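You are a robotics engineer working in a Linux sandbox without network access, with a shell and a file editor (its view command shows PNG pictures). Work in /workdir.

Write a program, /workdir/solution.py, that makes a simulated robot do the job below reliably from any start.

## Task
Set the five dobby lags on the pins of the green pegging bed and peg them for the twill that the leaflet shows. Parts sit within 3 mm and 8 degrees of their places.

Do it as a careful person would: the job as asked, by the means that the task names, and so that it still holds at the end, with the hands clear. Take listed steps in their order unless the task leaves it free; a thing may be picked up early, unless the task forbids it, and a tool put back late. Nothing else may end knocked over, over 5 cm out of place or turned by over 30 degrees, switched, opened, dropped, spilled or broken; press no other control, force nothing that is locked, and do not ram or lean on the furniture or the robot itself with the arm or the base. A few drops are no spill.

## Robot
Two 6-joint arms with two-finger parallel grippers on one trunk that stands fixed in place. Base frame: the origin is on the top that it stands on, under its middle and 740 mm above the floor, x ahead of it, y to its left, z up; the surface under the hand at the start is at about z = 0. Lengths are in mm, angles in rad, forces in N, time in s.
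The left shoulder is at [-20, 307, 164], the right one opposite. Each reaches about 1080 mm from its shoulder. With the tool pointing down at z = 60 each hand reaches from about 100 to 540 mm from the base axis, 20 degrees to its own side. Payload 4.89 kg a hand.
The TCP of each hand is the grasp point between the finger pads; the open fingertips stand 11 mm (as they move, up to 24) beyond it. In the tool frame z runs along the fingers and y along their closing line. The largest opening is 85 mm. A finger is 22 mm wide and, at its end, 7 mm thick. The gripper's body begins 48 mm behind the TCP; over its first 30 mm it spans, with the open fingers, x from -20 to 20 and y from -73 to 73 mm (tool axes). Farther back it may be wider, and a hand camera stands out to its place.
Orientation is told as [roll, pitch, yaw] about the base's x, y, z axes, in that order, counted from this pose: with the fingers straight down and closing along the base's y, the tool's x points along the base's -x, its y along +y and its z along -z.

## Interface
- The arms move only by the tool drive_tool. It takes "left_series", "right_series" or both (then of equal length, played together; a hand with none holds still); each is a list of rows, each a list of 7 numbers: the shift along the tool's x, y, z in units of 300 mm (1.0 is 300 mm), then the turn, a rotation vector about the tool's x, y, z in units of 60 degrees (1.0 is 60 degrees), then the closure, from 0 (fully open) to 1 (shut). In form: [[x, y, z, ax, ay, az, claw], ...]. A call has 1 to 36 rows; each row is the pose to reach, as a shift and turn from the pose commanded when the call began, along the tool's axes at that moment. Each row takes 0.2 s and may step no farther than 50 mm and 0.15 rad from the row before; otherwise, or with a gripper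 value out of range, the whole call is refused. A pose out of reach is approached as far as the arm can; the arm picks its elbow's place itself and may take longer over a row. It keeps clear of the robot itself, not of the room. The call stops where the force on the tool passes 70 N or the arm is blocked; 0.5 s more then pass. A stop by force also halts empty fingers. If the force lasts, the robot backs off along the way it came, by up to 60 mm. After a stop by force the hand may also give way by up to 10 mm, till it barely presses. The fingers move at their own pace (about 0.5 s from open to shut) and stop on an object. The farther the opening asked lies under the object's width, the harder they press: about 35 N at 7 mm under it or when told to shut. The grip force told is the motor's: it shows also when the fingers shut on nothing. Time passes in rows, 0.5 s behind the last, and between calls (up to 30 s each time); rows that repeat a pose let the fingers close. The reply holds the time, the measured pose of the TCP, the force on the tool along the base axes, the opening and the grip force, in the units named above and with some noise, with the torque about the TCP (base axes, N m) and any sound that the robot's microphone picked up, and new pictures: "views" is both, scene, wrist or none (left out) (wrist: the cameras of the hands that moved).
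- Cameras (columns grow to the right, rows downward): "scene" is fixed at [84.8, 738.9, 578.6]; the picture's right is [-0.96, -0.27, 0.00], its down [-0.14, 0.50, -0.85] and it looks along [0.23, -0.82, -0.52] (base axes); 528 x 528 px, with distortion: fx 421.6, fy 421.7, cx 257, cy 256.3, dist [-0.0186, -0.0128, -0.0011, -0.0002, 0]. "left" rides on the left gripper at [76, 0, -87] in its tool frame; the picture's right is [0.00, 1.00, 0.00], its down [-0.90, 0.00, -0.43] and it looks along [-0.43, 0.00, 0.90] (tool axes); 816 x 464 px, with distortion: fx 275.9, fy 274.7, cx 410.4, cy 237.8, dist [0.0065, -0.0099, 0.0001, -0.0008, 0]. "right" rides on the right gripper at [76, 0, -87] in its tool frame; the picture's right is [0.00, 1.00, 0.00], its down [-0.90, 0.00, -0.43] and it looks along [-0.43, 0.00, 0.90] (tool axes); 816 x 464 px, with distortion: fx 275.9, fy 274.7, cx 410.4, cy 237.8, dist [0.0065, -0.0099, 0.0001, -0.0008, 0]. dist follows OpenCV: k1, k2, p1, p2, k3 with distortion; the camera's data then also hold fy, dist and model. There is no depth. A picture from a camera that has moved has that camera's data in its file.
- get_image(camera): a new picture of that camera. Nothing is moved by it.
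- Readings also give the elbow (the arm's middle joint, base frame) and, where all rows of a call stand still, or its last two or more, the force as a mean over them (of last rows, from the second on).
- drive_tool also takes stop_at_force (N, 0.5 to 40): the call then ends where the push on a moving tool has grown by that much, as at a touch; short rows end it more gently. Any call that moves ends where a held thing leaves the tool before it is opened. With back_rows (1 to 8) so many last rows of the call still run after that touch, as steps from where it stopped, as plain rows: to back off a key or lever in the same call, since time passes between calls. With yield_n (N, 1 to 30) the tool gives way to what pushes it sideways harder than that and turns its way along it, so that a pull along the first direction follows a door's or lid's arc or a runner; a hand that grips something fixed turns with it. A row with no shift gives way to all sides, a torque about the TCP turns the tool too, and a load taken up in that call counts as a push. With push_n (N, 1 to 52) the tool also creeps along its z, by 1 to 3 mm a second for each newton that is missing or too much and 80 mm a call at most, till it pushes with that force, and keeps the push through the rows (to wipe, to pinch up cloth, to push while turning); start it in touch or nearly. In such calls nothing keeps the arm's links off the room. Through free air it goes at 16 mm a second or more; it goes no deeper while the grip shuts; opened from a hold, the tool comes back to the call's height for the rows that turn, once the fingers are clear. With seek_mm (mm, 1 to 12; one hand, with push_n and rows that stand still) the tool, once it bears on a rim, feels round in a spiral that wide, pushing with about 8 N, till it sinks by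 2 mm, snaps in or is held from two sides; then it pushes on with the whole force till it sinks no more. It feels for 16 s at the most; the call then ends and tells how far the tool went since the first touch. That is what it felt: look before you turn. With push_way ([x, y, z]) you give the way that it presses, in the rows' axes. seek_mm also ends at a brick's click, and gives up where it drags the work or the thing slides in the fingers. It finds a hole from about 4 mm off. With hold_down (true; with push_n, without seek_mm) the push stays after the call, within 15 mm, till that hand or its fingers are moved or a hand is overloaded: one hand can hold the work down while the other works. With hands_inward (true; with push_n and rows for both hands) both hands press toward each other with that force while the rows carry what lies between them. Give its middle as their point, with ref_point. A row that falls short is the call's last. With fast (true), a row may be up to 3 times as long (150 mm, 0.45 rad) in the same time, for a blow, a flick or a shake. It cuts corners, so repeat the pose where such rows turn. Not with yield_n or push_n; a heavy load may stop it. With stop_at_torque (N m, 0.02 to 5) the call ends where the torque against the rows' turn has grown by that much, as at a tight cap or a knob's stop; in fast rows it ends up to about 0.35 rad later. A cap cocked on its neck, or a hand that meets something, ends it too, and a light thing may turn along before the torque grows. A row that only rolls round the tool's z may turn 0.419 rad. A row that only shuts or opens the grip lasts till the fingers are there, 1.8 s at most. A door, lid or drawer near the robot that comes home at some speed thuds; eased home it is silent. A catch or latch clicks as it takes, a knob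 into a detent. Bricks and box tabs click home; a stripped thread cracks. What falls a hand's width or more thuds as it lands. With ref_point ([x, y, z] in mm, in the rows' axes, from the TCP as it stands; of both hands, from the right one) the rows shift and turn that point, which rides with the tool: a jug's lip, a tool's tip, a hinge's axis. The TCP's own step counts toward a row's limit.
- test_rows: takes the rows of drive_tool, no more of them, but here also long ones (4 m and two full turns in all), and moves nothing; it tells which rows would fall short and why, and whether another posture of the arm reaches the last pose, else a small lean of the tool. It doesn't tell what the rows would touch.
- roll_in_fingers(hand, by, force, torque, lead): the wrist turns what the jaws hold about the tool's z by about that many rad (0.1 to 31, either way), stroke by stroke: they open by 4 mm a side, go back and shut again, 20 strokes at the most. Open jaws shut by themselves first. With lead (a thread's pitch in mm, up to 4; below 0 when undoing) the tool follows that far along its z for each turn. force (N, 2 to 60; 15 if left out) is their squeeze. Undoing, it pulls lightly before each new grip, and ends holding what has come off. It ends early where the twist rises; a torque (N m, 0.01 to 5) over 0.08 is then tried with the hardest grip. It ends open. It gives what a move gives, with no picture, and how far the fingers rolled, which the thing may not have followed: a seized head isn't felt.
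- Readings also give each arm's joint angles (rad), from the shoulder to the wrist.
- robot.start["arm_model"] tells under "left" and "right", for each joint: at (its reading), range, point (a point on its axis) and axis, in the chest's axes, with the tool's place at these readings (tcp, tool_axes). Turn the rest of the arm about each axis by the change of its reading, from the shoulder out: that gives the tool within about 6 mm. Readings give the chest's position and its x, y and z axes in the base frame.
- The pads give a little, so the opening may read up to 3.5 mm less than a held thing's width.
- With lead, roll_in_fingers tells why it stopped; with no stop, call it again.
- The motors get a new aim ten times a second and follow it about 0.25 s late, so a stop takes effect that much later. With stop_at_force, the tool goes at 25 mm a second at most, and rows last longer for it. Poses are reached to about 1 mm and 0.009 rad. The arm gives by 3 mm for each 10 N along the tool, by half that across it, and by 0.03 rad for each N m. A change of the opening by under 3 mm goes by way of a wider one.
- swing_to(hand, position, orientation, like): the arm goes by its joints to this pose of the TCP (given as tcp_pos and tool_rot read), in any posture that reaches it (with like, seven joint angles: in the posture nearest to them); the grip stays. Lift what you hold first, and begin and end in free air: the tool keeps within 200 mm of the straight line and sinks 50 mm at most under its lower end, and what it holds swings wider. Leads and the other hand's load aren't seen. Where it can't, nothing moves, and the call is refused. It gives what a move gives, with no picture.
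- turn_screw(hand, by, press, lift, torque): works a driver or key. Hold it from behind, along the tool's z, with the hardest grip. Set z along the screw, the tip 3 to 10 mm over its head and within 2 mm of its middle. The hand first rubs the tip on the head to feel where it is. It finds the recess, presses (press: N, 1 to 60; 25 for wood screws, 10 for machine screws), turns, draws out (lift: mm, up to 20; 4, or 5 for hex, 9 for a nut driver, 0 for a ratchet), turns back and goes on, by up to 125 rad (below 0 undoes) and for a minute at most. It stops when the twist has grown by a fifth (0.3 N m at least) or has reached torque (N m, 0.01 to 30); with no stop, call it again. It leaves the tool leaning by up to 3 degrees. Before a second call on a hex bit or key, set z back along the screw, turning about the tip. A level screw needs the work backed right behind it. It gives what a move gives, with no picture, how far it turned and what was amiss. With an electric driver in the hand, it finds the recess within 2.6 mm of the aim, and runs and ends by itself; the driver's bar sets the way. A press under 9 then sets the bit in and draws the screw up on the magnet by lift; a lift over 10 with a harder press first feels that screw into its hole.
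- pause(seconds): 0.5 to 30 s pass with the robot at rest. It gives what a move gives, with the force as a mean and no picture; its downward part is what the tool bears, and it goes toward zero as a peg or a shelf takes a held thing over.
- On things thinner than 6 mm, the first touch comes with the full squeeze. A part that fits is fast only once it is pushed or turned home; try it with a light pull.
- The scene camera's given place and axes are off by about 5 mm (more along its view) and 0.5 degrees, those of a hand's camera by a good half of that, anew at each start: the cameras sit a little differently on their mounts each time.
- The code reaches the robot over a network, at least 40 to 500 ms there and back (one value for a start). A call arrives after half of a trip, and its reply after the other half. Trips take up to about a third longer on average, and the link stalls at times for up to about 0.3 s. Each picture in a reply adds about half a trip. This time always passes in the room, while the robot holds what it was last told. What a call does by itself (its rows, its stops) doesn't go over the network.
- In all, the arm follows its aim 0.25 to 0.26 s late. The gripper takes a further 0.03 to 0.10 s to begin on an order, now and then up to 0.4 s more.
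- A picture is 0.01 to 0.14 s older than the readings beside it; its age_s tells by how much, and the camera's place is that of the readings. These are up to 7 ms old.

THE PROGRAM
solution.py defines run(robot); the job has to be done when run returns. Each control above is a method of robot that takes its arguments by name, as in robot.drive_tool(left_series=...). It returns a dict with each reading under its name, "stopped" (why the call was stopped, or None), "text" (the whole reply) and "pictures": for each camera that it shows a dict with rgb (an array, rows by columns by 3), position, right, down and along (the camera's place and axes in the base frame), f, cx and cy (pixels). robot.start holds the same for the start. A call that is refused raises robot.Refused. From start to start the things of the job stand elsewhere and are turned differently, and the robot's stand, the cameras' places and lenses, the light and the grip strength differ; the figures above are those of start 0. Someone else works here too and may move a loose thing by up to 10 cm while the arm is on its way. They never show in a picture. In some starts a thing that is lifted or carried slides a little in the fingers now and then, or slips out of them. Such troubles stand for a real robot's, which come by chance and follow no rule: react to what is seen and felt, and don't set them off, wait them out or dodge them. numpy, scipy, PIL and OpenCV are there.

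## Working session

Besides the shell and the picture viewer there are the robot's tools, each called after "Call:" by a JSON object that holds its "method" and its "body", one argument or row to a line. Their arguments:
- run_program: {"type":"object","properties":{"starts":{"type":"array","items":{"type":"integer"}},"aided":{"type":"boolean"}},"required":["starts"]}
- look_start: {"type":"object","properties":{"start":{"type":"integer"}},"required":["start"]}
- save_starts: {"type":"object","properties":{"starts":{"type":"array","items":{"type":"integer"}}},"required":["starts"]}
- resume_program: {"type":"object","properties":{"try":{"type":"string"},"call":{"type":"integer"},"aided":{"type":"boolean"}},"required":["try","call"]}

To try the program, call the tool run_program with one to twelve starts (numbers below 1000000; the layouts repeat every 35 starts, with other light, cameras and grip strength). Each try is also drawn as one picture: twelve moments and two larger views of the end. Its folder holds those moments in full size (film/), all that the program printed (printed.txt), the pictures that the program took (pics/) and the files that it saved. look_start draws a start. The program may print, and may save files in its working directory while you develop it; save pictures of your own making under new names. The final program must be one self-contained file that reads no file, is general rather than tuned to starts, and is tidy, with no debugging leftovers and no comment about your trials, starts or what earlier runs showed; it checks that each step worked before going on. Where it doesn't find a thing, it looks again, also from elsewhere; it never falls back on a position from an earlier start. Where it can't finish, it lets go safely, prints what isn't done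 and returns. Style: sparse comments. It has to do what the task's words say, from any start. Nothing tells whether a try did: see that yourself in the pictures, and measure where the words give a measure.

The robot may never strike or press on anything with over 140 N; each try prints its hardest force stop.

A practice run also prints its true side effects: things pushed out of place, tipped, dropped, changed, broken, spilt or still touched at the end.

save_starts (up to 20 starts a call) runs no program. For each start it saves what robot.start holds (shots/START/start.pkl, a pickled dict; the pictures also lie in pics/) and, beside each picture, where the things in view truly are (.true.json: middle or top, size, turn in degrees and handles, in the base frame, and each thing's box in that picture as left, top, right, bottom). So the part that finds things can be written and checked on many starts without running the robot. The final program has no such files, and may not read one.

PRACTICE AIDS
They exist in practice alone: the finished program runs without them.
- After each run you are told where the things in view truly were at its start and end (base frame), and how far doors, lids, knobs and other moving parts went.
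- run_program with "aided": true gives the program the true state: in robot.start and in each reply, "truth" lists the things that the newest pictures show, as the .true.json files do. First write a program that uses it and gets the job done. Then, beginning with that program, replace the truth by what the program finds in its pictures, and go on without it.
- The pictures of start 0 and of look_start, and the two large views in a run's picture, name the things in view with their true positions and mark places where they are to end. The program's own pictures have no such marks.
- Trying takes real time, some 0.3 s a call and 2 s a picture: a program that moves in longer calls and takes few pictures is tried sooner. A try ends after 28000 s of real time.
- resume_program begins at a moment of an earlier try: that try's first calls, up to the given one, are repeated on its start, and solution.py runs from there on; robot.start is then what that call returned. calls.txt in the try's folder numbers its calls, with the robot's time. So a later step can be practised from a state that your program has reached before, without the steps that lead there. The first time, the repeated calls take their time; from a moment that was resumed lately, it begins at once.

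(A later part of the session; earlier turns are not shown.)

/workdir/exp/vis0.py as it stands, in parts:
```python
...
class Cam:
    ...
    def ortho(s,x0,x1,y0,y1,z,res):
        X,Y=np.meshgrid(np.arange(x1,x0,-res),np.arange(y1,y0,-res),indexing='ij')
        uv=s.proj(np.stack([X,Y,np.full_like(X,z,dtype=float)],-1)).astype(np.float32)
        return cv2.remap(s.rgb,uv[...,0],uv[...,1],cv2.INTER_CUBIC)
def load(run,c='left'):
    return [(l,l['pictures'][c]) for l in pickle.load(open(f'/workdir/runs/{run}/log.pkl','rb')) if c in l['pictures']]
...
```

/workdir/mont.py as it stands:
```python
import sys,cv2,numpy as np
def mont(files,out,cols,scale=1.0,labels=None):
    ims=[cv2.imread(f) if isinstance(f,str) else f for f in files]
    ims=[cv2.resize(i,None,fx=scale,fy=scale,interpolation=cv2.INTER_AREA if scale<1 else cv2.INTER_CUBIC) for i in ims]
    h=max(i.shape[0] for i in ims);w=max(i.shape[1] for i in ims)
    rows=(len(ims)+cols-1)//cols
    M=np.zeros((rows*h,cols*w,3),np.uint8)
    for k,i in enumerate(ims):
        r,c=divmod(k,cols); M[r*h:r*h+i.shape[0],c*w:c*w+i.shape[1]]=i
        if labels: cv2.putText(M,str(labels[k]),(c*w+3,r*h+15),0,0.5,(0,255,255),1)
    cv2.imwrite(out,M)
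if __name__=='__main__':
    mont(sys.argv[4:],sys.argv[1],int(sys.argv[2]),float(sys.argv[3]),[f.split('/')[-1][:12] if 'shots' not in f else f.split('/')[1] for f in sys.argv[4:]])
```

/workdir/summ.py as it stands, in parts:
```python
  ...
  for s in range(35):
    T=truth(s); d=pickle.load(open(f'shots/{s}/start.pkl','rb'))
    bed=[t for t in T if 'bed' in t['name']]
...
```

View /workdir/tmp/m.png

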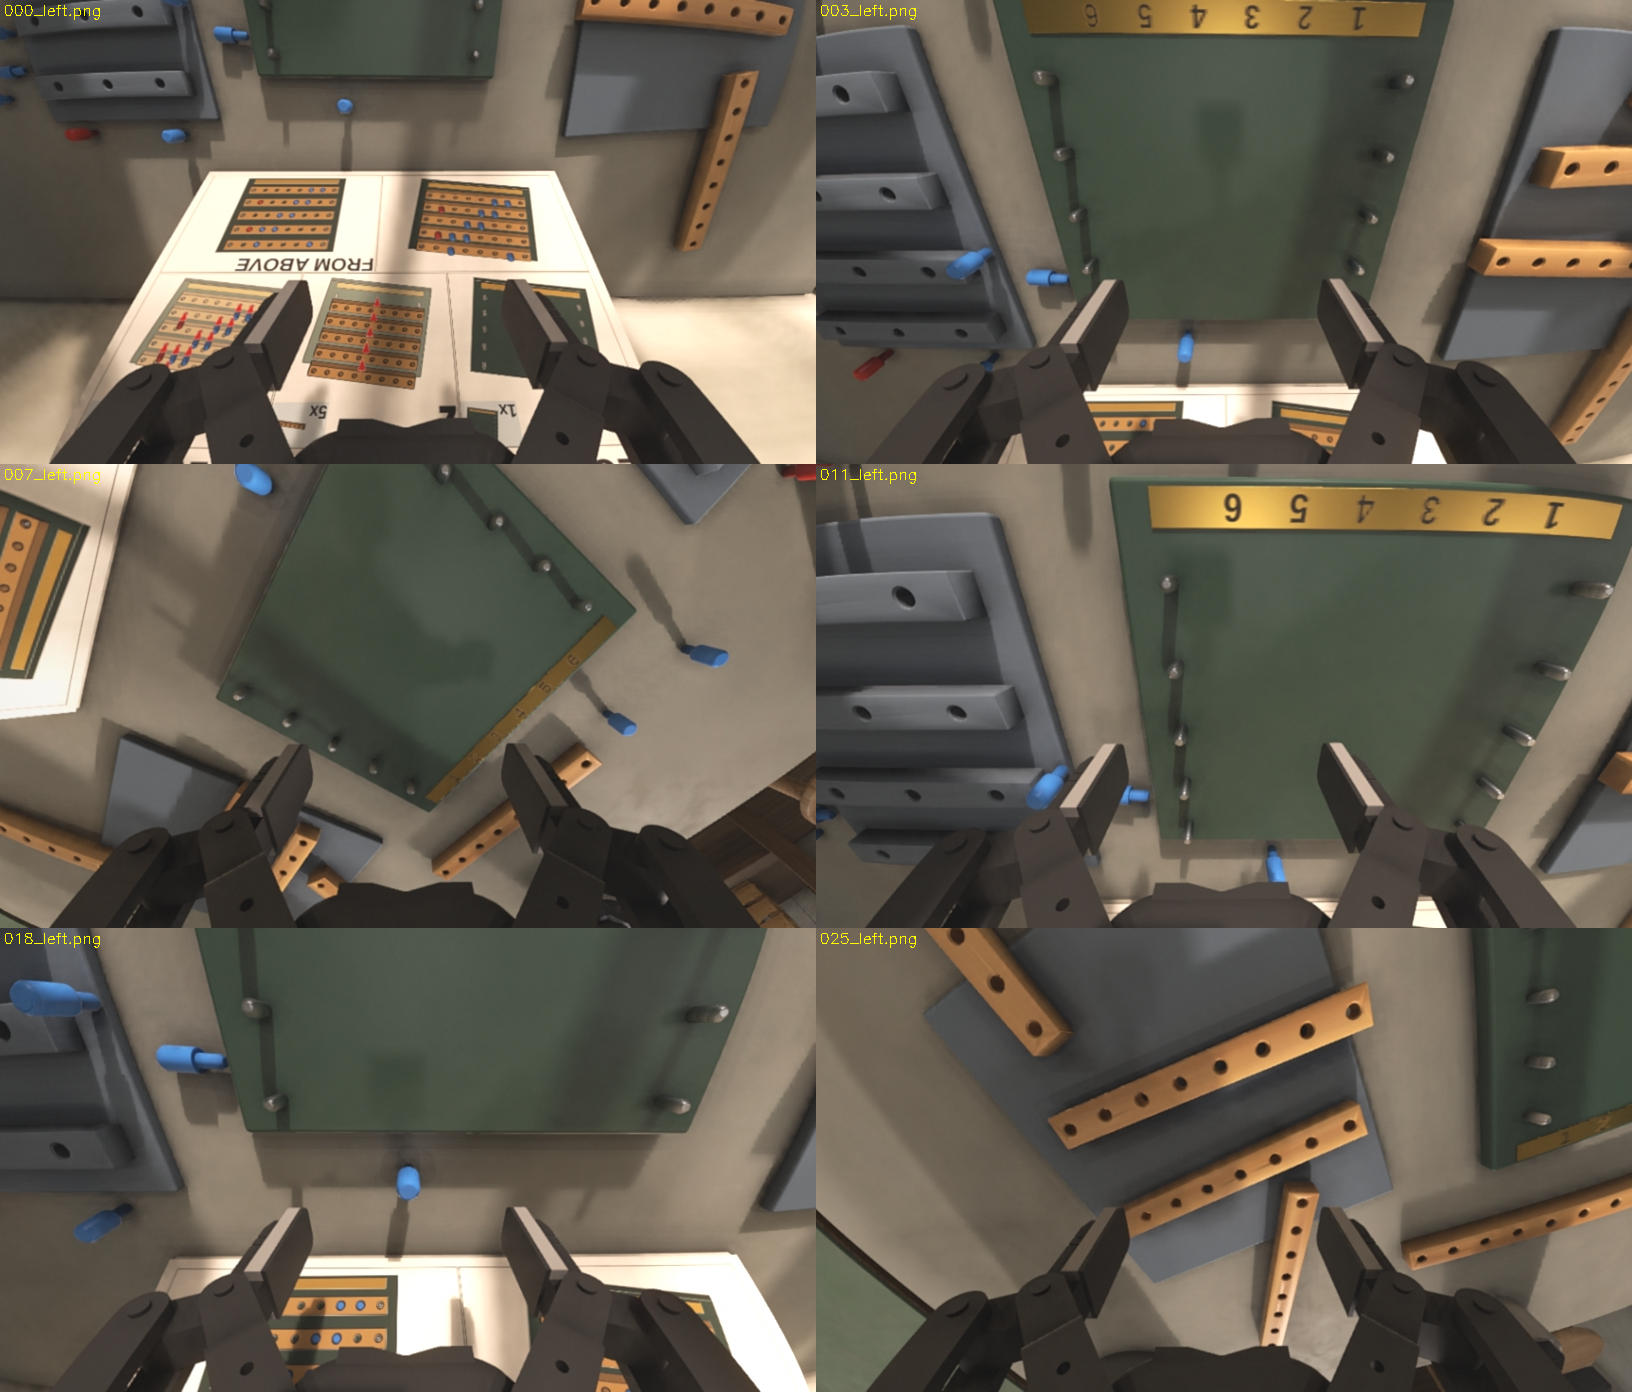

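View /workdir/tmp/m1.png

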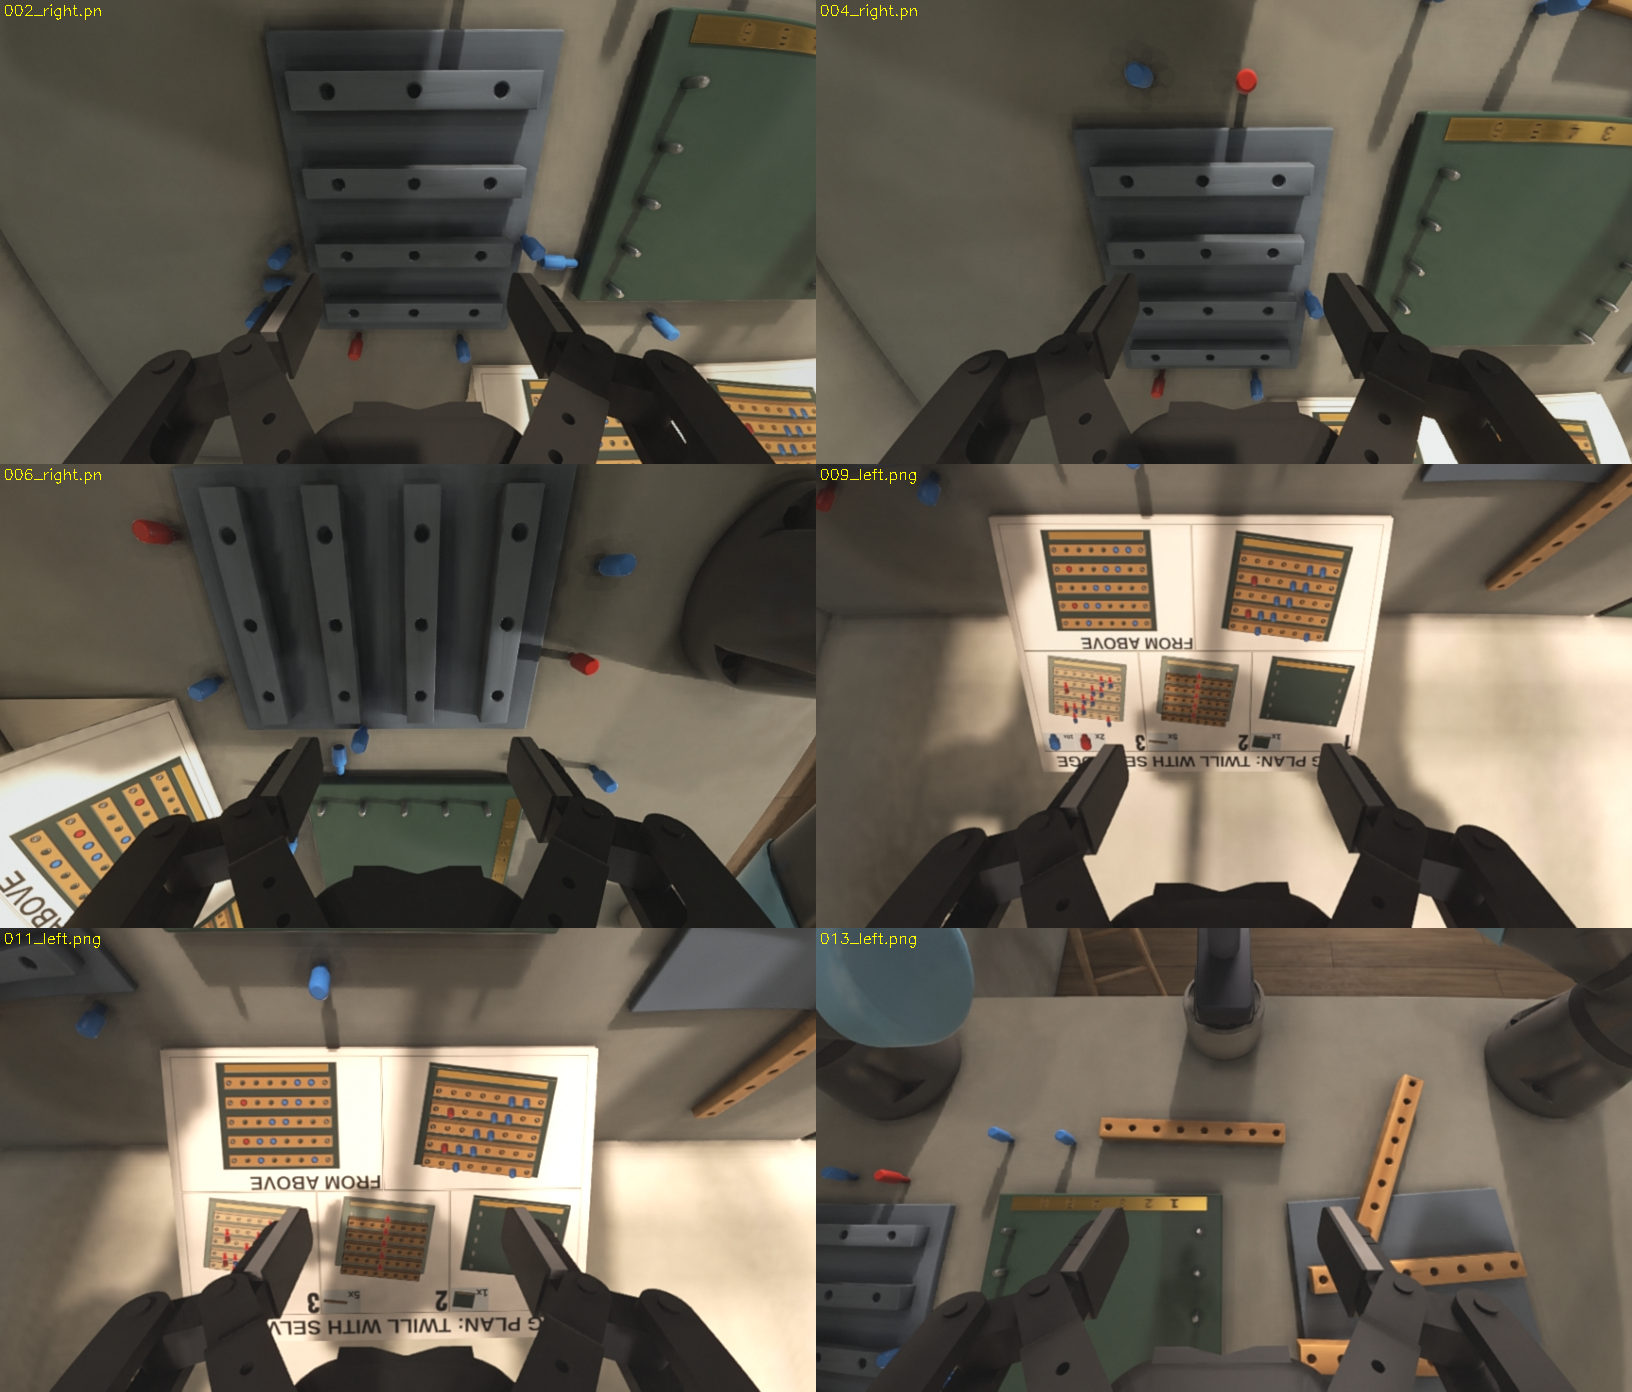

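```bash
cd /workdir; head -c 900 runs/006_start0/calls.txt; echo; cat runs/006_start0/pics/$(ls runs/006_start0/pics | sed -n 9p) | head -c 900; echo; ls runs/006_start0; df -h /workdir | tail -1; python3 -c "
import pickle
d=pickle.load(open('shots/3/start.pkl','rb')); print(d.keys()); print({k:v for k,v in d['pictures']['left'].items() if k!='rgb'})
import json; print(json.load(open('shots/3/pics/000_left.true.json'))['things'][:2])"; python3 mont.py tmp/m.png 7 0.5 $(for i in $(seq 0 34); do echo shots/$i/pics/000_scene.png; done)
```

```text
1 3.0 s drive_tool
2 4.5 s drive_tool
3 6.0 s drive_tool
4 8.2 s drive_tool
5 9.2 s drive_tool
6 10.7 s drive_tool
7 11.5 s drive_tool
8 13.7 s drive_tool
9 14.7 s drive_tool
10 16.3 s drive_tool
11 18.7 s drive_tool
12 20.6 s drive_tool
13 23.1 s drive_tool
14 26.4 s drive_tool
15 27.4 s drive_tool
16 28.4 s drive_tool
17 30.0 s drive_tool
18 31.3 s drive_tool
19 34.1 s drive_tool
20 34.9 s drive_tool
21 36.8 s drive_tool
22 39.6 s drive_tool
23 40.5 s drive_tool
24 41.3 s drive_tool
25 42.3 s drive_tool
26 44.8 s drive_tool
27 45.8 s drive_tool
28 46.6 s drive_tool
29 47.6 s drive_tool
30 50.1 s drive_tool
31 50.9 s drive_tool
32 51.7 s drive_tool
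33 52.7 s drive_tool
34 54.7 s drive_tool
35 55.6 s drive_tool
36 56.4 s drive_tool
37 57.4 s drive_tool
38 59.9 s drive_tool
39 60.8 s drive_tool
40 61.6 s drive_tool
41 62.6 s drive_tool
42 65.3 s drive_tool
43 66.2 s drive_tool
44 68.6 s d
{"position": [281.1, -125.5, 169.2], "right": [-0.0023, 1.0, 0.0048], "down": [0.5905, -0.0024, 0.807], "along": [0.807, 0.0047, -0.5905], "f": 275.9, "cx": 410.4, "cy": 237.8, "fy": 274.7, "dist": [0.0065, -0.0099, 0.0001, -0.0008, 0], "model": "radial", "age_s": 0.052}
calls.txt
film
film.png
log.pkl
pics
printed.txt
solution.py
/dev/vda        252G  1.7G   80G   3% /
dict_keys(['stopped', 'text', 'time', 'left_tcp_pos', 'left_tool_rot', 'left_contact_force', 'left_wrist_torque', 'left_opening', 'left_gripper_force', 'left_joint angles', 'left_elbow', 'right_tcp_pos', 'right_tool_rot', 'right_contact_force', 'right_wrist_torque', 'right_opening', 'right_gripper_force', 'right_joint angles', 'right_elbow', 'chest position', 'chest axes', 'pictures', 'arm_model'])
{'position': array([471.5, 122.2, 355.3]), 'right': array([-7.e-04,  1.e+00, -1.e-04]), 'down': array([9.022e-01, 7.000e-04, 4.312e-01]), 'along': array([ 4.312e-01,  2.000e-04, -9.022e-01]), 'f': 275.9, 'cx': 410.4, 'cy': 237.8, 'fy': 274.7, 'dist': array([ 0.0065, -0.0099,  0.0001, -0.0008,  0.    ]), 'model': 'radial', 'age_s': 0.074}
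[{'name': 'pegging bed', 'centre': [254.0, -84.0, 16.0], 'size': [244.0, 220.0, 31.0], 'yaw': -1.0, 'tilt': 0, 'foot_top_z': [0.0, 31.0], 'box': [80, -32, 310, 10]}, {'name': 'wooden lag', 'centre': [163.0, 172.0, 8.0], 'size': [216.0, 24.0, 16.0], 'yaw': -97.0, 'tilt': 0, 'foot_top_z': [0.0, 16.0]}]
```

View /workdir/tmp/m.png

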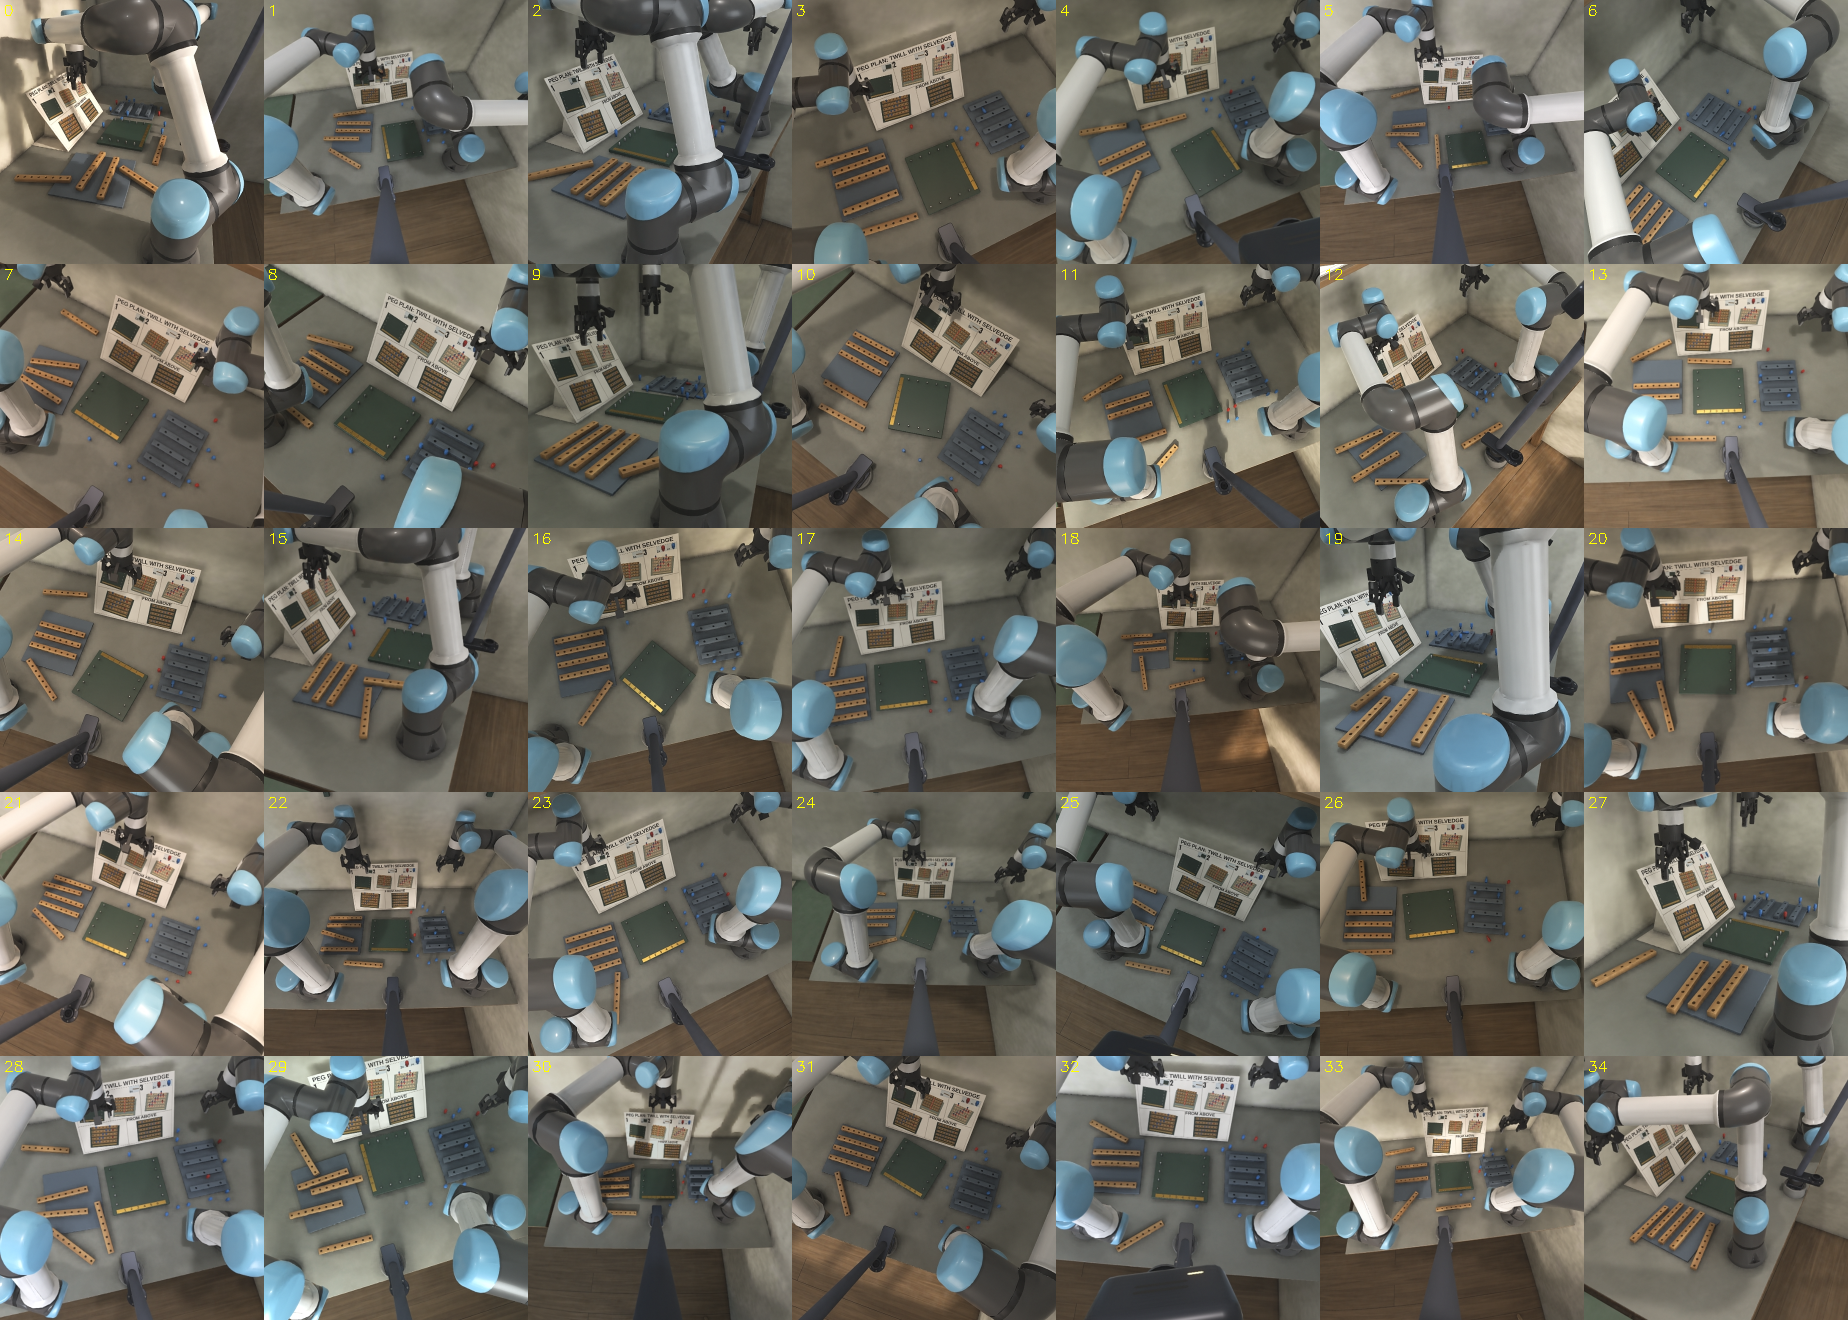

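```bash
cd /workdir; cat > tmp/t8.py <<'E'
import sys; sys.path[:0]=['exp','.']
from vis0 import *; from mont import mont
ims=[];lab=[]
for s in (7,8,25,34,30,13,22,24,26,20,1,33):
    d=pickle.load(open(f'shots/{s}/start.pkl','rb'))
    for c in ('scene','right'):
        cam=Cam(d['pictures'][c]); 
        X,Y=np.meshgrid(np.arange(1000,-200,-5),np.arange(1000,-1000,-5),indexing='ij')
        P=np.stack([X,Y,0*X],-1).astype(float); Q=(P-cam.c)@cam.R; ok=(Q[...,2]>0)&(np.hypot(Q[...,0],Q[...,1])<1.9*Q[...,2])
        o=cam.ortho(-200,1000,-1000,1000,0,5)[...,::-1].copy(); o[~ok]=0
        for x in range(0,1000,200): cv2.line(o,(0,(1000-x)//5),(8,(1000-x)//5),(0,0,255)); cv2.putText(o,str(x),(10,(1000-x)//5+4),0,.3,(0,255,255))
        for x in (600,800):
            for y in range(-800,801,200): cv2.circle(o,((1000-y)//5,(1000-x)//5),1,(0,0,255),-1)
        for x in (200,400):
            for y in (-600,-800): cv2.circle(o,((1000-y)//5,(1000-x)//5),1,(0,0,255),-1)
        ims.append(o);lab.append(f'{s}{c}')
mont(ims,'tmp/m.png',4,1.1,lab)
E
python3 tmp/t8.py
```

```text
(no output)
```

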